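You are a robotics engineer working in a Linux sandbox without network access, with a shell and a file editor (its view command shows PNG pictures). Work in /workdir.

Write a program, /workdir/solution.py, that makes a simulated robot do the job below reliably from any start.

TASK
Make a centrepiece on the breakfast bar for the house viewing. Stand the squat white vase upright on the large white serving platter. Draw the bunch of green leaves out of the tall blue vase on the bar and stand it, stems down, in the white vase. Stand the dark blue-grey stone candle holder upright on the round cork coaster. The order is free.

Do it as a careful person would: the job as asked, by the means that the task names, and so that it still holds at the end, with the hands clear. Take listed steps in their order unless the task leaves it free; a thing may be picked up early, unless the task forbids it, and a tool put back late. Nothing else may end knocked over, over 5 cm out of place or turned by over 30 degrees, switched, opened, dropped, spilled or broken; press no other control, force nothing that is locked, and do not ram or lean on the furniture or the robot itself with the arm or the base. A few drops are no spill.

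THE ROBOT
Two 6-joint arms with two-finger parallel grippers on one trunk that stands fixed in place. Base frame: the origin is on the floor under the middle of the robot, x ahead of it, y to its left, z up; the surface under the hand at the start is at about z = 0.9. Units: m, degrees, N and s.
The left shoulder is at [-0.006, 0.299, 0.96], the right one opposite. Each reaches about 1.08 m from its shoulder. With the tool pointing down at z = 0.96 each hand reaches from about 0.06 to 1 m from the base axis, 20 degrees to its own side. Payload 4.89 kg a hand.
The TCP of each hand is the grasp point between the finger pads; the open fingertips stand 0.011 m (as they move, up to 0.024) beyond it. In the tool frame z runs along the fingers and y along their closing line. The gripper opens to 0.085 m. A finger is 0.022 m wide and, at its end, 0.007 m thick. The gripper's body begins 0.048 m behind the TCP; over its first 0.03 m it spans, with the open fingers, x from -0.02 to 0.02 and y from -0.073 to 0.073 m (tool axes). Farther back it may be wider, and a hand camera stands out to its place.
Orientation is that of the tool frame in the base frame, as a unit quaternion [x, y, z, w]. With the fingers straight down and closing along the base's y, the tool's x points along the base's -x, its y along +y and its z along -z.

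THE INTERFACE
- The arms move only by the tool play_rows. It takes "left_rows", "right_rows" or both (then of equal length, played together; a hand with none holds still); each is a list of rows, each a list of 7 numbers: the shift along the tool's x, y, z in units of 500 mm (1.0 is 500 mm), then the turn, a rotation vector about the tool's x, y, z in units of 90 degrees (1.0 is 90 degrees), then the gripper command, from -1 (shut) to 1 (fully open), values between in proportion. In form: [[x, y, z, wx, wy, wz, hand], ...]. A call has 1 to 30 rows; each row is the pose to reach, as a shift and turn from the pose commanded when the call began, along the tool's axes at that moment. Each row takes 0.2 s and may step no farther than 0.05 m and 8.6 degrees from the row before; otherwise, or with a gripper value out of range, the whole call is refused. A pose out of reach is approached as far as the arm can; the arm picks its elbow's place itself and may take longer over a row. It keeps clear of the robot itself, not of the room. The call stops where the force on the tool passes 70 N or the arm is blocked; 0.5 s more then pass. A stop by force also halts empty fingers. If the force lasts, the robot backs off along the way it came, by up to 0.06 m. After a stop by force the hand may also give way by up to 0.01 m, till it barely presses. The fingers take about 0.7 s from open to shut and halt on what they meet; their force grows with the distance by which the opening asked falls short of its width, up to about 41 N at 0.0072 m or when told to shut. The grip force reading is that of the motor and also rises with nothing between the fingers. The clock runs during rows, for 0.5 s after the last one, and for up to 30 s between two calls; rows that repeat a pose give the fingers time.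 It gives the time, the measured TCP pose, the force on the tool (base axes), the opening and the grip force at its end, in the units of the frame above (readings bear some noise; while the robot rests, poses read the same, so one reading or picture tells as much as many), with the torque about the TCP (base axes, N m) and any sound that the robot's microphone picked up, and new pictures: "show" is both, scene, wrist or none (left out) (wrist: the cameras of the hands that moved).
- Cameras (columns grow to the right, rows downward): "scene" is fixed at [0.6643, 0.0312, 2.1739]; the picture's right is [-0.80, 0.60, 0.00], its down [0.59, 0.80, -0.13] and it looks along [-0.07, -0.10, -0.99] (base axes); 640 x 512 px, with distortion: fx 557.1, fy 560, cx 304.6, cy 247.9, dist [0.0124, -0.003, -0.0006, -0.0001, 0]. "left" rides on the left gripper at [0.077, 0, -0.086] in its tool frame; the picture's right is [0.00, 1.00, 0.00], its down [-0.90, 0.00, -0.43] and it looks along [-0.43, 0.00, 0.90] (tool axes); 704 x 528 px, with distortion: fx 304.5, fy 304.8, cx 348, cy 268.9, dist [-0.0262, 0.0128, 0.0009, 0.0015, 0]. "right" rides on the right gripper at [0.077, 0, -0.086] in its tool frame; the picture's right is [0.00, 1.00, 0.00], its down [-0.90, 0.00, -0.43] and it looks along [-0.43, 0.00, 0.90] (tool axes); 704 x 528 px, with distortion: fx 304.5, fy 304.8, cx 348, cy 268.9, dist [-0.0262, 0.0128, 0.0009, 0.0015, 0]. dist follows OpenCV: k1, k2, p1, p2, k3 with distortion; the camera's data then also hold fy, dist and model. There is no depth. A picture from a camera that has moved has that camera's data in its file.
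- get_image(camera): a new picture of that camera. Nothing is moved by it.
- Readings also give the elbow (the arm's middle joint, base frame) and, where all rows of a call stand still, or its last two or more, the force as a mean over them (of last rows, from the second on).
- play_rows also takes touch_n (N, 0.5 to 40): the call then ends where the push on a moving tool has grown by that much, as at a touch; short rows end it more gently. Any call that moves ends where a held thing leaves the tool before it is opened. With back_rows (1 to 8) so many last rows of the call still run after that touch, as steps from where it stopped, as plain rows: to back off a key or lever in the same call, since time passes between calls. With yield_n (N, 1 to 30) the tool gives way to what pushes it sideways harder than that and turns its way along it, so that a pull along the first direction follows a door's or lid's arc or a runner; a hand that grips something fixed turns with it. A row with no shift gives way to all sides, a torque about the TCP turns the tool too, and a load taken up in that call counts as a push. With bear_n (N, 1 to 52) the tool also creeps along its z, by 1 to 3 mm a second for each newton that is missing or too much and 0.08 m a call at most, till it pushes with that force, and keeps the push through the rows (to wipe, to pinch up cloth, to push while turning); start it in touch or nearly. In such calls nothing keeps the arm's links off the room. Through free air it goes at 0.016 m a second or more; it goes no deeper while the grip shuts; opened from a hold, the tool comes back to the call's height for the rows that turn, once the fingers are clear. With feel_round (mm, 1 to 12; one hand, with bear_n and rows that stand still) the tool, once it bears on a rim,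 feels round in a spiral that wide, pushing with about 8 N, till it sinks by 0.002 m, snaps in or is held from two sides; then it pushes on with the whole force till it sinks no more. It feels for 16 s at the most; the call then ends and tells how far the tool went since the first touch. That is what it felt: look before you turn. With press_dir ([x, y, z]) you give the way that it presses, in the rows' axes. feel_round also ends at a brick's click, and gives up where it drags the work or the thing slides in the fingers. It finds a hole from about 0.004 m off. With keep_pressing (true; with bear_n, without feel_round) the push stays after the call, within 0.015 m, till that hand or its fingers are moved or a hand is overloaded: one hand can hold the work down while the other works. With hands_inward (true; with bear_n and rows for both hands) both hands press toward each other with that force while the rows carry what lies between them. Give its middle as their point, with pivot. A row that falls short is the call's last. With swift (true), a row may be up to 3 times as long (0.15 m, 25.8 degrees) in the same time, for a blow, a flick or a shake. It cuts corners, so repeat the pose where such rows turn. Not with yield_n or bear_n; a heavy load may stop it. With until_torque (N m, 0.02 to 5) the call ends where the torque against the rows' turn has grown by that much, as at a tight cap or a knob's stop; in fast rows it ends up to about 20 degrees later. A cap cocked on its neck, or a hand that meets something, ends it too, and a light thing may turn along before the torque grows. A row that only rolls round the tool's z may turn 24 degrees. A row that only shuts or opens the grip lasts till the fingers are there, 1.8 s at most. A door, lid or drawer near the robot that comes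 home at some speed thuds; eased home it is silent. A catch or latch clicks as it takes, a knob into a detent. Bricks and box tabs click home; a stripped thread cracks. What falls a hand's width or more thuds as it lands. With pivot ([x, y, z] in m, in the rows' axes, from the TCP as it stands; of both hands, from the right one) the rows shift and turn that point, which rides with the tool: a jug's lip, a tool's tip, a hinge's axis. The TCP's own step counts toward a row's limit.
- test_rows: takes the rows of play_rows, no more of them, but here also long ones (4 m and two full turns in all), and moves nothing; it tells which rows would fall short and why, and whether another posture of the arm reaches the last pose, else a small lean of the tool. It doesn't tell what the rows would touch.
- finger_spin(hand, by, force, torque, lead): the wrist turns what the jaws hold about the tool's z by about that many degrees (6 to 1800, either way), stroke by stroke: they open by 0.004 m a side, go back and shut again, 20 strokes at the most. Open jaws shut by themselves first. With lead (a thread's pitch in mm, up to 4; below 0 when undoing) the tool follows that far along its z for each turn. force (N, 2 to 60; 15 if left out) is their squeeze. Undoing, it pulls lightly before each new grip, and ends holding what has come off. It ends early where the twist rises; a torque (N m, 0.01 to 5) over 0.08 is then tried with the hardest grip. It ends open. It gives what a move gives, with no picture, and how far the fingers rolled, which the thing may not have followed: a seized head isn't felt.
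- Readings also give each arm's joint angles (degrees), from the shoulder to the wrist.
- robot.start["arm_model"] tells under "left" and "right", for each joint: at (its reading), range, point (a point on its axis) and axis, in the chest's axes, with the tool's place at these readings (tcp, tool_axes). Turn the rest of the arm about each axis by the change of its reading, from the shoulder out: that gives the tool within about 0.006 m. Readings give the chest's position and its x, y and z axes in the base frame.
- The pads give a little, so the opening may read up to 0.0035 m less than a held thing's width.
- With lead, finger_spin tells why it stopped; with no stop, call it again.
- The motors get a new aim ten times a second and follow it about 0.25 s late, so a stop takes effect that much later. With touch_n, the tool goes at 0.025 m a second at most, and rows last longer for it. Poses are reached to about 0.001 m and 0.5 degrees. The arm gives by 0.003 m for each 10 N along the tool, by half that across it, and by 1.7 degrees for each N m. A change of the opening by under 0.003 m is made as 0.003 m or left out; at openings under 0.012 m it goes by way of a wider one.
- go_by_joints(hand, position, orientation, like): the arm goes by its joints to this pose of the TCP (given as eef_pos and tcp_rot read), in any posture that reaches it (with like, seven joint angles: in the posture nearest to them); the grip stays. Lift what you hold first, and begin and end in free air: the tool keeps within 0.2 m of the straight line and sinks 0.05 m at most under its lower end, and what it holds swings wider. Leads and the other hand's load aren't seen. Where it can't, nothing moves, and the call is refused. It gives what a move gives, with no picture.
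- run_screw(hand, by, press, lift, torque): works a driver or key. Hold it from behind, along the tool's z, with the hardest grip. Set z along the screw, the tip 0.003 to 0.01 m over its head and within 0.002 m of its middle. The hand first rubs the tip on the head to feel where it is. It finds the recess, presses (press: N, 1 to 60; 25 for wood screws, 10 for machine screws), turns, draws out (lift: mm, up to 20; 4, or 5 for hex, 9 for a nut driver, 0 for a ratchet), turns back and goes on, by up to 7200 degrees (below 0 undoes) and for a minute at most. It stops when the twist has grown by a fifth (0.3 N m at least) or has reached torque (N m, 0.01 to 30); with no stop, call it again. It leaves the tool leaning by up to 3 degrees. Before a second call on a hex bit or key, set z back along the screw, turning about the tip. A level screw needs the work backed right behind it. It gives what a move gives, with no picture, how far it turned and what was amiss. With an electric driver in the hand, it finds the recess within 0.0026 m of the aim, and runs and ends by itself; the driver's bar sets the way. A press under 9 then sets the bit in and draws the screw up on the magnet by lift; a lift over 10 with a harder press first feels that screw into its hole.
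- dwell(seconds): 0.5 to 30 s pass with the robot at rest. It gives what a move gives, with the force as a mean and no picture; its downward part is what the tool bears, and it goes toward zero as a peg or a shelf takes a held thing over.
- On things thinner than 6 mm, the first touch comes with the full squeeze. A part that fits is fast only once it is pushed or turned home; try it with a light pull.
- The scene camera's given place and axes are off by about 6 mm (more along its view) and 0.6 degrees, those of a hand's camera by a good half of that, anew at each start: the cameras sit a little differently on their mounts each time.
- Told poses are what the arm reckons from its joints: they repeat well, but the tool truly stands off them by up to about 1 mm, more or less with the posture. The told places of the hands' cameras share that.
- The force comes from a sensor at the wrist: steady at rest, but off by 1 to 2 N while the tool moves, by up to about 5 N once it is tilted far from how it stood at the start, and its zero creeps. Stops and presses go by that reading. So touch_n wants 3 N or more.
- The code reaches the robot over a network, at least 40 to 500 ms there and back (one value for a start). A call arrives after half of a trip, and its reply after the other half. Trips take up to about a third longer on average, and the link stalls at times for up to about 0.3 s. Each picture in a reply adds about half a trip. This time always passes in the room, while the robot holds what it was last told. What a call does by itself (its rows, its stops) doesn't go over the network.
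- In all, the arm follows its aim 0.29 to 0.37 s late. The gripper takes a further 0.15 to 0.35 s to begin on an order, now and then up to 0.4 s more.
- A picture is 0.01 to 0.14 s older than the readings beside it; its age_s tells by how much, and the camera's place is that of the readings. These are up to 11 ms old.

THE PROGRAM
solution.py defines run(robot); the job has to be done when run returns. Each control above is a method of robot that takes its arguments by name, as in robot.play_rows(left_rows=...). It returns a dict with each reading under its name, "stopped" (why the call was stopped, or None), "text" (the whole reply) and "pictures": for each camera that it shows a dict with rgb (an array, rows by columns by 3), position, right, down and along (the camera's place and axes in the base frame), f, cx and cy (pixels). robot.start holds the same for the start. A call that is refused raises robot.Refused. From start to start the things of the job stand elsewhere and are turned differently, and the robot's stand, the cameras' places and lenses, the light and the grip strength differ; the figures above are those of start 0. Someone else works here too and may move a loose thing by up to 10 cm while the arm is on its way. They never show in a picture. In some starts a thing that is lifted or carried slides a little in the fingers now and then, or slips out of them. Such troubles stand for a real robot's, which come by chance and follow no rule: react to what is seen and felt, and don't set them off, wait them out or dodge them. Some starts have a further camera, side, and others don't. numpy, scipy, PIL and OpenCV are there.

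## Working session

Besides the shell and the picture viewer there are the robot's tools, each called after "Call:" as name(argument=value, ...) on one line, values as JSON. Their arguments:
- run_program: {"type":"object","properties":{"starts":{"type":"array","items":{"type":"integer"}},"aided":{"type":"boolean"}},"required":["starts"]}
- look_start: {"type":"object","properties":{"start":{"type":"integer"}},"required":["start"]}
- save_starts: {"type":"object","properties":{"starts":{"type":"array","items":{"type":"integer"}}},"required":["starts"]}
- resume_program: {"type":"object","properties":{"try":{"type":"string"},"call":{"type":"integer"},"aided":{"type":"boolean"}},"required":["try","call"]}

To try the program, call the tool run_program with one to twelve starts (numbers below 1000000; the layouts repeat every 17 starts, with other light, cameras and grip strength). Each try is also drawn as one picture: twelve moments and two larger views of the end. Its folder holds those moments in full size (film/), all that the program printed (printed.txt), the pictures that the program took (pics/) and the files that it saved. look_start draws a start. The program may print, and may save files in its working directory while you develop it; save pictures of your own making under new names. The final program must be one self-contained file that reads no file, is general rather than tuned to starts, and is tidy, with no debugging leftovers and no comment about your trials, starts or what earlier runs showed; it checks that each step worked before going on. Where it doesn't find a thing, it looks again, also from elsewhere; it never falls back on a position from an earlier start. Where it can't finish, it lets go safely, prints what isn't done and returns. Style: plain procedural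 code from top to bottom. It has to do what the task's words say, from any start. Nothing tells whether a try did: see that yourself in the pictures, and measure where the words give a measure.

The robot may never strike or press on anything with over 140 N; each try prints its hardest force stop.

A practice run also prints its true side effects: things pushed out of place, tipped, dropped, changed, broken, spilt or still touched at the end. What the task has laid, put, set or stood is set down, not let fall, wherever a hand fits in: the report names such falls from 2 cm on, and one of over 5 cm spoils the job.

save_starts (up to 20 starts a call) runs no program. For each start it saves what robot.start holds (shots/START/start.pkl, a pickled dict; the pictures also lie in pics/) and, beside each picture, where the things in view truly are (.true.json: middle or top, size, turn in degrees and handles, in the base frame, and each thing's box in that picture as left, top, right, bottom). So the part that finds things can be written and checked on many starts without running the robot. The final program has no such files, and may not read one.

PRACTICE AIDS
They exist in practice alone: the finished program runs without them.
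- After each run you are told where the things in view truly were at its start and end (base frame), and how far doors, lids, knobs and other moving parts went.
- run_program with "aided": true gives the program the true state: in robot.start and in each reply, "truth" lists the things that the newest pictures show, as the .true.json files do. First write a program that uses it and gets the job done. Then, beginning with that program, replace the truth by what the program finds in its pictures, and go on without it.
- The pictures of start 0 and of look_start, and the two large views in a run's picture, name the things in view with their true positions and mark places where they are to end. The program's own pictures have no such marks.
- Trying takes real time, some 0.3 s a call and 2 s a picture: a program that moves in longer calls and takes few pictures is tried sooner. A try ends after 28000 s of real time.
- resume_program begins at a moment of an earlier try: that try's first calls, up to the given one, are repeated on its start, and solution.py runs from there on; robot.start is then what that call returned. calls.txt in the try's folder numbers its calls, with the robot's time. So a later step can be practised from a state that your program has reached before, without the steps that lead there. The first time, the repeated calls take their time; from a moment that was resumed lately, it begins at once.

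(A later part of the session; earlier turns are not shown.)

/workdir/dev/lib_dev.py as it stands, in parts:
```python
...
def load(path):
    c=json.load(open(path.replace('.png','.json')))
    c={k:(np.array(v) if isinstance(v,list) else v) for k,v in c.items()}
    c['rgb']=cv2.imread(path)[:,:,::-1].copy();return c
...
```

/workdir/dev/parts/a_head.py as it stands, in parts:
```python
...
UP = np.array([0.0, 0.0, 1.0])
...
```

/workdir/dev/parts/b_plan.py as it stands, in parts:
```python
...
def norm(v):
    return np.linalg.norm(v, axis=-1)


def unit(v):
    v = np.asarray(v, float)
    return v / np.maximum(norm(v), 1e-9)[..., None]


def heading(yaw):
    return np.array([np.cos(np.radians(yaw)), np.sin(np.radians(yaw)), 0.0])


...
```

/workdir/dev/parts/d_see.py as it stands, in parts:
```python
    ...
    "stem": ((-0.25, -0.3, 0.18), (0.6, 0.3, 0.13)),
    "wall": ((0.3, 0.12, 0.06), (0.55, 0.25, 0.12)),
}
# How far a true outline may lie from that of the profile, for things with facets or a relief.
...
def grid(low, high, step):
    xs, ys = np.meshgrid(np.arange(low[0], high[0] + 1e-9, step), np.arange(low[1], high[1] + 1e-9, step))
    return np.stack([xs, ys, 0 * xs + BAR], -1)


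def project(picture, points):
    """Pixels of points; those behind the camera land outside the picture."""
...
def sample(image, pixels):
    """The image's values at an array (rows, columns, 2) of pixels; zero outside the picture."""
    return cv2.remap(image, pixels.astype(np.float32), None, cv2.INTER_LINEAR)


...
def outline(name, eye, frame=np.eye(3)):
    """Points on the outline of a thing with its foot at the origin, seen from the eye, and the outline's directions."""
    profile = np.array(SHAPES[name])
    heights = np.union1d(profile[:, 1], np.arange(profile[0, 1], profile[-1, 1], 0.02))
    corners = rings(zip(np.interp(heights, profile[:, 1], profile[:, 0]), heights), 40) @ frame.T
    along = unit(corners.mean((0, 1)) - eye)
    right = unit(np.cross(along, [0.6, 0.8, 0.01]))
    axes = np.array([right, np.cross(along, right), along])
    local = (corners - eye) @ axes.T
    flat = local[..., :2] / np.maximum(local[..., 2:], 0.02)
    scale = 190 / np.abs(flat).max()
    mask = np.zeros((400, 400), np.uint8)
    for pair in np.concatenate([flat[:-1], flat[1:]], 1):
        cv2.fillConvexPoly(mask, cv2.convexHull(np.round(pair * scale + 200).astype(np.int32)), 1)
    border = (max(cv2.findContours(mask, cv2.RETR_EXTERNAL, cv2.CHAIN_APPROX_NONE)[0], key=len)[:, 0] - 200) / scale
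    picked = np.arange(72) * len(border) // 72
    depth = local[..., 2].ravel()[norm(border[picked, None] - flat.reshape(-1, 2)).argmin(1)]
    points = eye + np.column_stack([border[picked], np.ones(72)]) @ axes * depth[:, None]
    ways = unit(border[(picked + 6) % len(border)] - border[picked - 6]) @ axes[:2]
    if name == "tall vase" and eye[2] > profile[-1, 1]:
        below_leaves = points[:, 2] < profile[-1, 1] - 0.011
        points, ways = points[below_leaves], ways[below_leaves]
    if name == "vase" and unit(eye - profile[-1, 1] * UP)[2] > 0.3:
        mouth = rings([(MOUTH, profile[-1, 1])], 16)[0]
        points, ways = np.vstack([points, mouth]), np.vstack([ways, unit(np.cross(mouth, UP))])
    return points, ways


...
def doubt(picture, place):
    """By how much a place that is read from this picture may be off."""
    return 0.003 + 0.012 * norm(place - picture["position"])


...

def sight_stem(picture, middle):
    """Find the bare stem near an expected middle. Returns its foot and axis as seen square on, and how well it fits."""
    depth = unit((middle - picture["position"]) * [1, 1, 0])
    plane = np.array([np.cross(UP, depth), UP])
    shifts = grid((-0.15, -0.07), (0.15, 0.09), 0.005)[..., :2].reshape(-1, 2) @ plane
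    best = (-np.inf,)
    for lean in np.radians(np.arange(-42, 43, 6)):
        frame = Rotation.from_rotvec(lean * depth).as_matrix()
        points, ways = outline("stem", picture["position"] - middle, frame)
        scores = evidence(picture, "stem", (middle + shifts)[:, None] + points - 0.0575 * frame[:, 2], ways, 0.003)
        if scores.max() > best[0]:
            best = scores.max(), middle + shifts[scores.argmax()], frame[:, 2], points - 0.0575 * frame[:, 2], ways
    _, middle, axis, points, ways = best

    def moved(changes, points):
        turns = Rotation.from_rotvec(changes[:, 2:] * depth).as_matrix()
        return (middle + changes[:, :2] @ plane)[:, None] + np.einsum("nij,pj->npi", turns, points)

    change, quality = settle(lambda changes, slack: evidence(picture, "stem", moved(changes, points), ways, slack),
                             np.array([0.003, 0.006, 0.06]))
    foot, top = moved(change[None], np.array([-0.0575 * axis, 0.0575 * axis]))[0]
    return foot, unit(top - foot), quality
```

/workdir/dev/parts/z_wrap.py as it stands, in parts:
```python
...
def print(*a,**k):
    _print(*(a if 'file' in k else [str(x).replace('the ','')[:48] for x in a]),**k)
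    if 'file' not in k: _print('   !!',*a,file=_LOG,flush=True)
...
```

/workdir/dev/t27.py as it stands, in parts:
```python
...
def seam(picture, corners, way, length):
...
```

```bash
cd /workdir/dev; cat parts/z_wrap.py; cat t27.py; cat t23.py; cat surveys.py; cat load.py; cat lg.sh
```

```text
import time as _time, pickle as _pickle, traceback as _tb
_LOG=open('log.txt','w')
def log(*a): print(*a,file=_LOG,flush=True)
_KEEP={'squat vase':'vase','stone candle holder':'holder','serving platter':'platter','coaster':'coaster','leaf bunch':'bunch','tall vase':'tall vase','tealight':'tealight'}
_T={}
class _Proxy:
    def __init__(s,r): s.r=r;s.start=r.start;s.Refused=r.Refused;s.n=0;s.t={};s.all={};s.note(r.start)
    def note(s,r):
        s.all[s.n]={k:v for k,v in r.items() if k not in ('pictures',)}
        for t in r.get('truth',[]):
            if 'centre' in t and t['name'] in _KEEP:
                v=(t['centre'],t.get('yaw'),t.get('tilt'));_T[_KEEP[t['name']]]=np.array(t['centre'])
                if s.t.get(t['name'])!=v: s.t[t['name']]=v;log('      true',t['name'],*v,t['foot_top_z'][0])
    def __getattr__(s,name):
        def f(**k):
            s.n+=1
            try: r=getattr(s.r,name)(**k)
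            except Exception as e: log(s.n,name,'EXC',e);raise
            h=k.get('hand') or ('left' if 'left_rows' in k else 'right' if 'right_rows' in k else None)
            if name=='get_image': log(s.n,name,k['camera'])
            elif h and h+'_eef_pos' in r:
                extra=[l for l in r['text'].split('\n') if not l.startswith(('left','right','time','chest'))]
                log(s.n,round(r['time_s'],1),name[:4],h,len(k.get(h+'_rows',[])),r[h+'_eef_pos'],'F',r[h+'_ft_force'],'w',r[h+'_width'],r[h+'_grip_force'],k.get('show',''),'touch' if 'touch_n' in k else '',' '.join(extra)[:100])
            else: log(s.n,name,r.get('time_s'),r.get('left_ft_force'),r.get('right_ft_force'))
            s.note(r)
            return r
        return f
def _mm(v): return (np.array(v)*1000).round().astype(int).tolist()
def _hook(name,say):
    f=globals()[name]
    def g(*a,**k):
        state['fits']=[];r=f(*a,**k)
        try: log('   #',name,say(r,*a))
        except Exception as e: log('   #',name,'?',repr(e))
        return r
    globals()[name]=g
_fit=fit
def fit(*a,**k):
    r=_fit(*a,**k);state.setdefault('fits',[]).append(r);return r
_hook('locate',lambda r,n,P,*a:f"{n} {_mm(r[0])} err {_mm((r[0]-_T[n])[:2]) if n in _T else ''} q {r[1]:.2f} {[round(float(x[1]),2) for x in state['fits']]}")
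_hook('check_hold',lambda r,h,n:f"foot {_mm(held_foot(h))} err {_mm(held_foot(h)+[0,0,0.062 if n=='holder' else 0.088]-_T[n]) if n in _T else ''}")
_hook('find_foliage',lambda r,*a:f"{_mm(r[0])} {r[1]:.2f}")
_hook('sight_stem',lambda r,*a:f"{_mm(r[0])} {r[1].round(2)} {r[2]:.2f}")
_hook('measure_stem',lambda r,h:f"foot {_mm(held_foot(h))} axis {(pose(h)[1]@state['axis']).round(3)} mouth {_mm(r)} intool {_mm(state['foot'])}")
_hook('plan_carry',lambda r,n:f"{n} {r[0]:.1f} {r[1]} p{r[2]} y{bearing(r[3][1][:,2]):.0f} y{bearing(r[4][1][:,2]):.0f}" if r else f'{n} NONE')
_print=print
def print(*a,**k):
    _print(*(a if 'file' in k else [str(x).replace('the ','')[:48] for x in a]),**k)
    if 'file' not in k: _print('   !!',*a,file=_LOG,flush=True)
_run=run
def run(robot):
    p=_Proxy(robot)
    try: _run(p)
    except BaseException:
        log(_tb.format_exc());print('CRASH')
        for c in ('scene','left','right'): p.get_image(camera=c)
    _pickle.dump(p.all,open('replies.pkl','wb'))
    log('cpu',_time.process_time())
import sys,os; sys.path.insert(0,'/workdir/dev')
from load import *
exec(parts('a_head','b_plan','c_move','d_see','e_job'))
S=pickle.load(open('/tmp/surv.pkl','rb'));seen=set();S=[s for s in S if not(s[0] in seen or seen.add(s[0]))]
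def seam(picture, corners, way, length):
    points = corners.reshape(-1, 1, 3) + np.arange(0.015, length, 0.01)[:, None] * way
    pixels = project(picture, points)
    along = W_ * unit(project(picture, points + 0.001 * way) - pixels)
    across = along[..., ::-1] * [-1, 1]
    here, ahead, one, other = (sample(picture["tones"], pixels + step) for step in (0, along, across, -across))
    if M_==0: contrast = np.maximum(norm(one - here) + norm(other - here) - 2 * norm(ahead - here), 0)
    if M_==1: contrast = np.maximum(np.sqrt(norm(one - here) * norm(other - here)) - norm(ahead - here), 0)*2
    tiled = np.maximum(likeness(one, "wall"), likeness(other, "wall")) if L_ else 1
    return (contrast / (contrast + 0.25) * tiled * sample(picture["clear"], pixels)).mean(1).reshape(corners.shape[:2])
for arg in sys.argv[1:]:
  W_,M_,L_,G_=eval(arg);O=[];M=[]
  for run,c,P,T in S:
    P=[dict(p,tones=p['tones'].astype(np.float32),clear=p['clear'].astype(np.float32)) for p in P]
    tall=base(T['bunch'])+[0.008,-0.011,-0.006];W=tall+[0.077,0.156,0]
    P=[hide(hide(hide(hide(p,'bunch',tall),'tall vase',tall),'vase',base(T['vase'])),'holder',base(T['holder'])) for p in P]
    step=0.004;C=grid(tall[:2]+[0.0,-0.0],tall[:2]+[0.3,0.35],step);tot=0
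    for p in P:
        sc=seam(p,C,UP,0.3)+sum(seam(p,C,w,0.2)-seam(p,C,-w,0.14) for w in (heading(0),heading(-90)))
        tot=tot+cv2.GaussianBlur(sc,(0,0),G_*doubt(p,W)/step)
    b=C.reshape(-1,3)[tot.argmax()];far=norm(C-W)>0.045
    O.append(((b-W)*1000).round().astype(int)[:2].tolist());M.append(tot[~far].max()/tot[far].max())
  print(arg,str(O).replace(' ',''),np.round(sorted(M)[:3],2),flush=True)
import sys,os; sys.path.insert(0,'/workdir/dev')
from load import *
exec(parts('a_head','b_plan','c_move','d_see','e_job').replace("    rough = feet","    if state.get('mask') is not None: total[norm((feet-state['mask'])[...,:2])<0.06]=-9\n    rough = feet"))
S=pickle.load(open('/tmp/surv.pkl','rb'))
for name in sys.argv[1:]:
  O=[]
  for run,c,P,T in S:
    P=[dict(p,tones=p['tones'].astype(np.float32),clear=p['clear'].astype(np.float32)) for p in P]
    if T['vase'][2]>5: continue
    at=state['at']={k:base(v) for k,v in T.items()};at.setdefault('tall vase',at.get('tall',at['bunch']+[0.008,-0.011,-0.006]))
    for th in ('bunch','vase','holder'):
        if th==name: break
        P=[hide(p,th,at[th]) for p in P]
    state['mask']=None;b,q=locate(name,P,*BAR_AREA);state['mask']=at[name];b2,q2=locate(name,P,*BAR_AREA)
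    cov=any(norm((at[t]-at[name])[:2])<0.05 for t in ('bunch','vase','holder') if t!=name and not(t=='vase' and name=='bunch'))
    O.append((q,norm((b-at[name])[:2])*1000,q2,cov,run[4:],c))
  for cov in (0,1):
    o=np.array([x[:3] for x in O if x[3]==cov])
    if len(o): print(name,'covered' if cov else 'free',len(o),'q',np.sort(o[:,0])[[0,1,2,len(o)//2]].round(2),'err',np.sort(o[:,1])[[len(o)//2,-3,-2,-1]].round(),'false',np.sort(o[:,2])[[len(o)//2,-2,-1]].round(2),flush=True)
"""cache the first-lookout surveys of runs: /tmp/surv.pkl"""
import sys,os; sys.path.insert(0,'/workdir/dev')
from load import *
exec(parts('a_head','b_plan','c_move','d_see','e_job'))
S=[]
for run in sorted(sum((glob.glob('runs/'+g) for g in sys.argv[1:]),[])):
    run=run[5:];pp=run_pics(run);trip=[]
    for a,b,c in zip(pp,pp[1:],pp[2:]):
        if 'scene' in a[0] and 'left' in b[0] and 'right' in c[0] and a[1]>0 and c[1]==a[1]+2:
            if all(norm(np.array(json.load(open(x[0][:-4]+'.json'))['position'])[2]-1.43)<9 if 0 else json.load(open(x[0][:-4]+'.json'))['position'][2]>1.38 for x in (b,c)): trip.append(a[1])
    trip=trip[:1]+trip[1:][-3:];calls=[t+i for t in trip for i in range(3)]
    A=list(replay(run,globals(),lambda f,c:c in calls))
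    for i in range(0,len(A),3):
        S.append((run,A[i][1],[dict(a[0],rgb=None,tones=a[0]['tones'].astype(np.float16),clear=a[0]['clear'].astype(np.uint8)) for a in A[i:i+3]],A[i+2][2]))
pickle.dump(S,open('/tmp/surv.pkl','wb'));print(len(S))
import pickle,json,glob,sys,time
def parts(*ns): return ''.join(open(f'/workdir/dev/parts/{n}.py').read() for n in ns)
NAMES={'vase':'squat vase','holder':'stone candle holder','platter':'serving platter','coaster':'coaster','bunch':'leaf bunch','tall':'tall vase'}
def shot(s):
    import numpy as np
    d=pickle.load(open(f'/workdir/shots/{s}/start.pkl','rb'));T={}
    for t in json.load(open(f'/workdir/shots/{s}/pics/000_scene.true.json'))['things']:
        for k,n in NAMES.items():
            if t['name']==n: T[k]=np.array(t['centre'][:2]+[t['foot_top_z'][0]])
    T['tall']=T['bunch']+[0.008,-0.011,-0.006]
    return d,T
def pic(png):
    import numpy as np,cv2
    c=json.load(open(png[:-4]+'.json'))
    c={k:(np.array(v,float) if isinstance(v,list) else v) for k,v in c.items()}
    c['rgb']=cv2.imread(png)[:,:,::-1].copy();c['file']=png;c['name']=png[:-4].split('_')[-1]
    return c
def run_pics(run):
    """[(png, call, truth{name:(centre,yaw,tilt,foot z)}, widths)] from log.txt"""
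    import re,numpy as np
    files=sorted(glob.glob(f'/workdir/runs/{run}/pics/*.png'));out=[];T={};W={'left':0.085,'right':0.085};pend=[];call=0;i=3
    files=[f for f in files if 'side' not in f];pend=[(f,0) for f in files[:3]]
    def flush():
        for f,c in pend: out.append((f,c,dict(T),dict(W)))
        pend.clear()
    for l in open(f'/workdir/runs/{run}/log.txt'):
        m=re.match(r'\s+true (.*) (\[.*\]) (\S+) (\S+) (\S+)',l)
        if m:
            for k,n in NAMES.items():
                if n==m[1]: T[k]=(np.array(eval(m[2])),eval(m[3]),eval(m[4]),float(m[5]))
            continue
        m=re.match(r'(\d+) ',l)
        if not m: continue
        flush();call=int(m[1])
        w=re.search(r'(left|right) \d+ \[.* w (\S+) ',l)
        if w: W[w[1]]=float(w[2])
        n=1 if ('get_image' in l or ' wrist ' in l) else 2 if ' both ' in l else 3 if ' both3 ' in l else 0
        pend+=[(f,call) for f in files[i:i+n]];i+=n
    flush()
    assert len(files)-2<=i<=len(files),(run,i,len(files))
    return out
def base(t):
    import numpy as np
    return np.array([t[0][0],t[0][1],t[3]])
def replay(run,G,want=lambda f,c:True):
    """yields prepared pictures of a run that has replies.pkl, with truth"""
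    import numpy as np
    R=pickle.load(open(f'/workdir/runs/{run}/replies.pkl','rb'));d=R[0];st=G['state']
    st.update(shoulder={h:np.array(d['chest position'])+d['arm_model'][h]['point'][0] for h in ('left','right')},load={'left':None,'right':None});st['bar tone']={}
    for f,c,T,W in run_pics(run):
        if c>0 and not want(f,c): continue
        st['now']=R[max(k for k in R if k<=c and 'left_eef_pos' in R[k])]
        p=pic(f);p=G['prepare'](p,p['name'])
        if want(f,c): yield p,c,T,W
#!/bin/bash
# lg.sh run_folder [from_call [count]]
awk -v a="${2:-0}" '($1+0>=a && $1 ~ /^[0-9]+$/){f=1} f||a==0' /workdir/runs/$1/log.txt | grep -v get_image | sed 's/ *true /  T /;s/stone candle //;s/squat //;s/serving //;s/leaf //;s/ play / /;s/, / /g;s/stopped in row [0-9]* ([a-z]* hand): /STOP /;s/the force on the tool changed.*/touch/;s/; the commanded.*//' | cut -c1-${W:-150} | head -n ${3:-200}
```

View /workdir/start0/pics/000_scene.png

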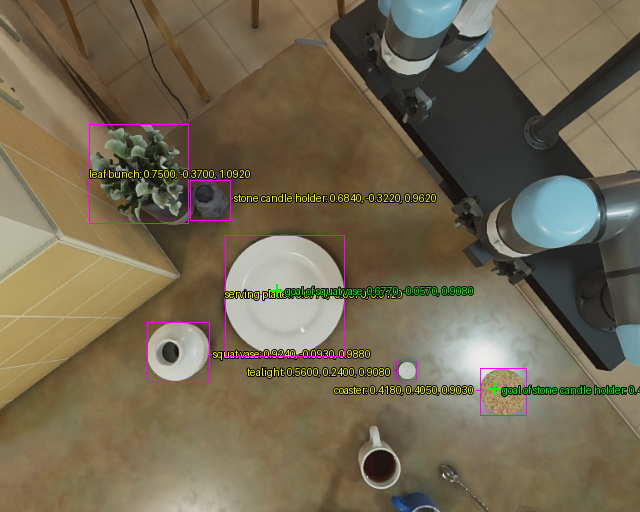

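```bash
cd /workdir; ls runs | tail -15; dev/lg.sh $(ls runs | grep '^016' | head -1) 0 120
```

```text
013_start1
014_start0
014_start1
015_start1
015_start2
016_start10
016_start11
016_start12
016_start3
016_start4
016_start5
016_start6
016_start7
016_start8
016_start9
  T holder [0.684 -0.222 0.962] -68.0 0 0.9
  T coaster [0.45 0.553 0.903] 64.0 0 0.9
  T vase [0.658 0.044 0.988] -99.0 0 0.9
  T platter [0.375 0.146 0.912] -100.0 0 0.9
  T bunch [0.75 -0.27 1.092] -90.0 1 0.906
1 2.6 left 9 [0.4199 0.3796 1.3804] F [0.8 -0.2 0.3] w 0.0851 0.1   
2 5.0 right 8 [0.4193 -0.3805 1.3798] F [0.9 1.8 -0.3] w 0.0851 0.1   
   # find_foliage [750 -290 1175] 1.97
   # locate tall vase [764 -288 900] err  q 0.52 [0.01 0.27 0.23]
   # locate vase [659 38 900] err [1 -6] q 1.12 [0.53 0.43 0.16]
   # locate holder [682 -229 900] err [-2 -7] q 1.24 [0.45 0.36 0.43]
   # locate platter [376 140 900] err [1 -6] q 1.42 [0.59 0.41 0.41]
   # locate coaster [455 547 900] err [5 -6] q 0.79 [0.47 0.29 0.02]
   # plan_carry holder 6.2 right p30 y-30 y70
   # plan_carry vase 7.0 right p45 y10 y10
6 13.6 right 13 [0.5933 -0.1759 1.0574] F [3.4 5.5 -3.4] w 0.0851 0.0   
  T tall vase [0.758 -0.281 1.013] -90.0 0 0.9
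   # locate holder [674 -221 900] err [-10 1] q 0.43 [0.43]
8 15.6 right 5 [0.6289 -0.1952 1.0276] F [3.3 5.7 -3.4] w 0.0851 0.0   
   # locate holder [686 -226 900] err [2 -4] q 0.39 [0.39]
   !! the holder has moved by 0.013 m
10 17.1 right 2 [0.6288 -0.1952 1.0276] F [3.1 5.6 -3.3] w 0.0851 0.1   
11 19.2 right 7 [0.5383 -0.1431 1.0876] F [3.6 5.7 -4.0] w 0.0851 0.0   
13 20.5 left 2 [0.4202 0.38 1.3801] F [0.2 0.1 0.2] w 0.0851 0.0   
14 23.7 right 12 [0.4196 -0.3807 1.3789] F [1.4 2.0 -0.7] w 0.0851 0.0   
   # find_foliage [750 -290 1175] 2.00
   # locate tall vase [759 -284 900] err [1 -3] q 0.82 [0.3 -0.0 0.3 0.22]
   # locate vase [659 38 900] err [1 -6] q 1.09 [0.0 0.53 0.44 0.12]
   # locate holder [676 -223 900] err [-8 -1] q 1.68 [0.45 0.45 0.38 0.41]
   # locate platter [376 140 900] err [1 -6] q 1.40 [0.0 0.59 0.42 0.39]
   # locate coaster [455 547 900] err [5 -6] q 0.83 [0.0 0.47 0.3 0.05]
   # plan_carry holder 6.2 right p30 y-20 y70
   # plan_carry vase 7.0 right p45 y10 y10
18 34.2 right 13 [0.5773 -0.1884 1.056] F [3.4 5.8 -3.2] w 0.0851 0.1   
   # locate holder [678 -222 900] err [-6 0] q 0.42 [0.42]
20 36.4 right 6 [0.6299 -0.2047 1.0273] F [3.3 5.8 -3.7] w 0.0851 0.1   
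   # locate holder [685 -225 900] err [1 -3] q 0.38 [0.38]
   !! the holder has moved by 0.008 m
22 37.9 right 2 [0.6297 -0.2046 1.0273] F [3.4 5.8 -3.5] w 0.0851 0.0   
23 40.0 right 7 [0.5322 -0.1684 1.0868] F [3.5 5.3 -3.5] w 0.0851 0.0   
25 41.4 left 2 [0.4201 0.3799 1.3801] F [0.9 -0.3 -0.2] w 0.0851 0.1   
26 44.5 right 12 [0.42 -0.3794 1.3809] F [1.1 1.8 -0.6] w 0.0851 0.0   
   # find_foliage [750 -290 1175] 1.97
   # locate tall vase [761 -285 900] err [3 -4] q 0.76 [0.26 -0.02 0.28 0.23]
   # locate vase [659 38 900] err [1 -6] q 1.11 [0.0 0.53 0.43 0.16]
   # locate holder [678 -224 900] err [-6 -2] q 1.66 [0.42 0.46 0.36 0.43]
   # locate platter [376 140 900] err [1 -6] q 1.42 [0.0 0.59 0.41 0.41]
   # locate coaster [455 547 900] err [5 -6] q 0.77 [0.0 0.47 0.29 0.01]
   # plan_carry holder 6.2 right p30 y-20 y70
   # plan_carry vase 7.0 right p45 y10 y10
30 54.5 right 13 [0.5784 -0.189 1.0559] F [3.6 5.9 -3.3] w 0.0851 0.1   
   # locate holder [678 -222 900] err [-6 0] q 0.42 [0.42]
32 56.7 right 6 [0.6296 -0.2044 1.027] F [3.1 6.0 -3.4] w 0.0851 0.1   
   # locate holder [685 -225 900] err [1 -3] q 0.37 [0.37]
   !! the holder has moved by 0.008 m
34 58.2 right 2 [0.6295 -0.2044 1.0271] F [3.1 5.9 -3.1] w 0.0851 0.0   
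35 60.4 right 7 [0.5317 -0.1687 1.0869] F [3.6 5.6 -3.8] w 0.0851 0.0   
37 61.8 left 2 [0.4198 0.3798 1.3801] F [0.8 -0.4 1.2] w 0.0851 0.0   
38 64.9 right 12 [0.4185 -0.3813 1.3788] F [1.2 1.7 -0.2] w 0.0851 0.0   
   # find_foliage [750 -290 1175] 1.98
   # locate tall vase [761 -285 900] err [3 -4] q 0.79 [0.27 -0.03 0.31 0.25]
   # locate vase [659 38 900] err [1 -6] q 1.14 [0.0 0.53 0.44 0.17]
   # locate holder [678 -225 900] err [-6 -3] q 1.70 [0.44 0.46 0.38 0.42]
   # locate platter [376 140 900] err [1 -6] q 1.43 [0.0 0.59 0.42 0.42]
   # locate coaster [455 547 900] err [5 -6] q 0.84 [0.0 0.47 0.32 0.05]
   # plan_carry holder 6.2 right p30 y-20 y70
   # plan_carry vase 7.0 right p45 y10 y10
42 75.9 right 13 [0.579 -0.1892 1.0559] F [3.4 5.6 -3.0] w 0.0851 0.1   
   # locate holder [678 -223 900] err [-6 -1] q 0.42 [0.42]
44 78.0 right 5 [0.6298 -0.2061 1.028] F [3.1 5.8 -3.4] w 0.0851 0.0   
   # locate holder [686 -226 900] err [2 -4] q 0.38 [0.38]
   !! the holder has moved by 0.009 m
46 79.4 right 2 [0.6296 -0.2061 1.028] F [3.2 5.7 -3.3] w 0.0851 0.2   
47 81.6 right 7 [0.5315 -0.1698 1.0873] F [3.7 6.1 -3.5] w 0.0851 0.0   
49 82.9 left 2 [0.42 0.3799 1.3799] F [0.6 -0.4 0.0] w 0.0851 0.1   
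50 86.0 right 12 [0.4201 -0.3815 1.3786] F [0.8 1.7 -0.8] w 0.0851 0.1   
   # find_foliage [750 -290 1175] 1.99
   # locate tall vase [762 -287 900] err [4 -6] q 0.75 [0.27 -0.03 0.3 0.21]
   # locate vase [659 38 900] err [1 -6] q 1.09 [0.0 0.53 0.44 0.13]
   # locate holder [678 -225 900] err [-6 -3] q 1.69 [0.44 0.46 0.38 0.41]
   # locate platter [376 140 900] err [1 -6] q 1.40 [0.0 0.59 0.41 0.39]
   # locate coaster [455 547 900] err [5 -6] q 0.83 [0.0 0.47 0.3 0.06]
   # plan_carry holder 6.2 right p30 y-20 y70
   # plan_carry vase 7.0 right p45 y10 y10
54 96.8 right 13 [0.5791 -0.1899 1.0556] F [3.4 5.9 -3.3] w 0.0851 0.1   
   # locate holder [677 -222 900] err [-7 0] q 0.42 [0.42]
56 98.9 right 5 [0.6286 -0.2043 1.0268] F [3.4 6.0 -3.2] w 0.0851 0.0   
   # locate holder [686 -226 900] err [2 -4] q 0.38 [0.38]
   !! the holder has moved by 0.010 m
58 100.3 right 2 [0.6284 -0.2043 1.0269] F [3.3 5.9 -3.3] w 0.0851 0.0   
59 102.5 right 7 [0.5306 -0.1691 1.0867] F [3.5 5.7 -3.3] w 0.0851 0.1   
61 103.8 left 2 [0.4201 0.38 1.38] F [0.2 -0.8 0.6] w 0.0851 0.2   
62 107.0 right 12 [0.4199 -0.3805 1.3802] F [1.1 1.8 -0.5] w 0.0851 0.1   
   # find_foliage [750 -290 1175] 1.98
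   # locate tall vase [764 -288 900] err [6 -7] q 0.78 [0.27 -0.01 0.3 0.23]
   # locate vase [659 38 900] err [1 -6] q 1.11 [0.0 0.53 0.44 0.15]
   # locate holder [678 -224 900] err [-6 -2] q 1.70 [0.43 0.46 0.38 0.43]
   # locate platter [376 140 900] err [1 -6] q 1.43 [0.0 0.59 0.41 0.42]
   # locate coaster [455 548 900] err [5 -5] q 0.86 [0.0 0.47 0.31 0.07]
   # plan_carry holder 6.0 left p45 y-10 y100
   # plan_carry vase 7.0 right p45 y10 y10
66 119.2 left 20 [0.5941 -0.21 1.0838] F [0.9 -0.5 0.5] w 0.0851 0.0   
   # locate holder [684 -222 900] err [0 0] q 0.42 [0.42]
68 121.3 left 6 [0.6428 -0.2154 1.0396] F [1.0 -0.8 1.4] w 0.0851 0.0   
   # locate holder [691 -224 900] err [7 -2] q 0.40 [0.4]
   !! the holder has moved by 0.007 m
70 122.8 left 2 [0.6427 -0.2154 1.0395] F [0.7 -0.7 1.0] w 0.0851 0.1   
71 125.0 left 7 [0.5589 -0.2001 1.1243] F [1.5 -0.3 0.5] w 0.0851 0.0   
73 129.7 left 19 [0.4185 0.3782 1.3803] F [-0.2 -1.0 0.6] w 0.0851 0.1   
74 130.8 right 2 [0.4201 -0.3806 1.38] F [0.9 1.8 -0.8] w 0.0851 0.0   
   # find_foliage [750 -290 1175] 1.98
   # locate tall vase [768 -287 900] err [10 -6] q 0.66 [0.21 -0.0 0.24 0.21]
   # locate vase [658 39 900] err [0 -5] q 1.02 [-0.04 0.53 0.41 0.12]
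   # locate holder [684 -225 900] err [0 -3] q 1.65 [0.42 0.46 0.37 0.41]
   # locate platter [376 140 900] err [1 -6] q 1.39 [0.0 0.59 0.41 0.39]
   # locate coaster [455 547 900] err [5 -6] q 0.82 [0.0 0.47 0.28 0.07]
   # plan_carry holder 6.2 right p30 y-20 y70
   # plan_carry vase 7.0 right p45 y10 y10
78 141.3 right 13 [0.5864 -0.1913 1.0565] F [3.3 5.6 -3.3] w 0.0851 0.1   
   # locate holder [675 -221 900] err [-9 1] q 0.42 [0.42]
```

```bash
cd /workdir/dev; python3 - <<'E'
import re
p='parts/d_see.py';s=open(p).read()
s=s.replace('''    if name == "tall vase" and eye[2] > profile[-1, 1]:
        below_leaves = points[:, 2] < profile[-1, 1] - 0.011
        points, ways''','''    below_leaves = points[:, 2] < profile[-1, 1] - 0.011
    if name == "tall vase" and eye[2] > profile[-1, 1] and below_leaves.sum() > 20:
        points, ways''')
s=s.replace('''    "wall": ((0.3, 0.12, 0.06), (0.55, 0.25, 0.12)),
''','')
s=s.replace('''def sight_stem(''','''def seam(picture, starts, way, length):
    """How well a line or an edge shows that runs along the way from each of the starts."""
    points = starts.reshape(-1, 1, 3) + np.arange(0.015, length, 0.01)[:, None] * way
    pixels = project(picture, points)
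    along = 3 * unit(project(picture, points + 0.001 * way) - pixels)
    across = along[..., ::-1] * [-1, 1]
    here, ahead, one, other = (sample(picture["tones"], pixels + step) for step in (0, along, across, -across))
    contrast = np.maximum(norm(one - here) + norm(other - here) - 2 * norm(ahead - here), 0)
    return (contrast / (contrast + 0.25) * sample(picture["clear"], pixels)).mean(1).reshape(starts.shape[:2])


def find_wall_corner(pictures, low, high):
    """Where an upright edge meets the two foot lines of the wall, which run ahead and to the right from there."""
    step = 0.004
    corners, total = grid(low, high, step), 0
    for picture in pictures:
        score = seam(picture, corners, UP, 0.3)
        for way in (heading(0), heading(-90)):
            score += seam(picture, corners, way, 0.2) - seam(picture, corners, -way, 0.14)
        total = total + cv2.GaussianBlur(score, (0, 0), 0.5 * doubt(picture, corners.mean((0, 1))) / step)
    return corners.reshape(-1, 3)[total.argmax(), :2]


def sight_stem(''')
open(p,'w').write(s)
E
cd /workdir; ls /tmp/surv.pkl; time python3 dev/t23.py "tall vase"; grep -h "!!" runs/01[3-6]*/log.txt | sed 's/[0-9.]* m//' | sort | uniq -c | sort -rn
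```

```text
/tmp/surv.pkl
tall vase free 10 q [0.6  0.68 0.7  0.74] err [4. 6. 6. 8.] false [0.26 0.52 0.64]
tall vase covered 42 q [0.44 0.45 0.45 0.68] err [ 4.  8.  8. 10.] false [0.24 0.35 0.35]
     16    !! not found standing on the bar: coaster
      9    !! done
      4    !! the vase is not to be seen where it was
      4    !! the left hand was stopped: stopped in row 7 (left hand): the held thing left the tool; the commanded pose is now theeasured one
      4    !! not done
      3    !! the holder hasoved by 0.008 m
      3    !! CRASH
      2    !! the stem and the vase are not to be seen where they should be
      2    !! not found on the bar: vase
      1    !! the vase hasoved by 0.088 m
      1    !! the right hand was stopped: stopped in row 7 (right hand): the held thing left the tool; the commanded pose is now theeasured one
      1    !! the holder hasoved by 0.095 m
      1    !! the holder hasoved by 0.063 m
      1    !! the holder hasoved by 0.013 m
      1    !! the holder hasoved by 0.012 m
      1    !! the holder hasoved by 0.010 m
      1    !! the holder hasoved by 0.009 m
      1    !! the holder hasoved by 0.007 m
      1    !! no clear route for the left hand
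real	1m25.042s
user	1m24.804s
sys	0m3.981s
```

```bash
cd /workdir; python3 - <<'E'
import json,glob,collections,numpy as np
D=collections.defaultdict(list)
for f in glob.glob('shots/*/pics/000_*.true.json'):
    for t in json.load(open(f))['things']:
        if 'centre' in t: D[t['name']].append(t['centre']+t['size'])
for k,v in D.items():
    v=np.array(v);print(k,len(v),'x',v[:,0].min(),v[:,0].max(),'y',v[:,1].min(),v[:,1].max(),'size',v[0,3:])
E
```

```text
stone candle holder 51 x 0.684 0.734 y -0.322 -0.222 size [0.068 0.077 0.124]
coaster 51 x 0.374 0.631 y 0.188 0.624 size [0.1   0.1   0.006]
squat vase 51 x 0.65 0.954 y -0.24 0.044 size [0.117 0.114 0.176]
serving platter 51 x 0.375 0.708 y -0.101 0.152 size [0.27  0.27  0.024]
leaf bunch 51 x 0.75 0.8 y -0.37 -0.27 size [0.205 0.153 0.368]
tealight 12 x 0.56 0.56 y 0.24 0.24 size [0.038 0.038 0.017]
```

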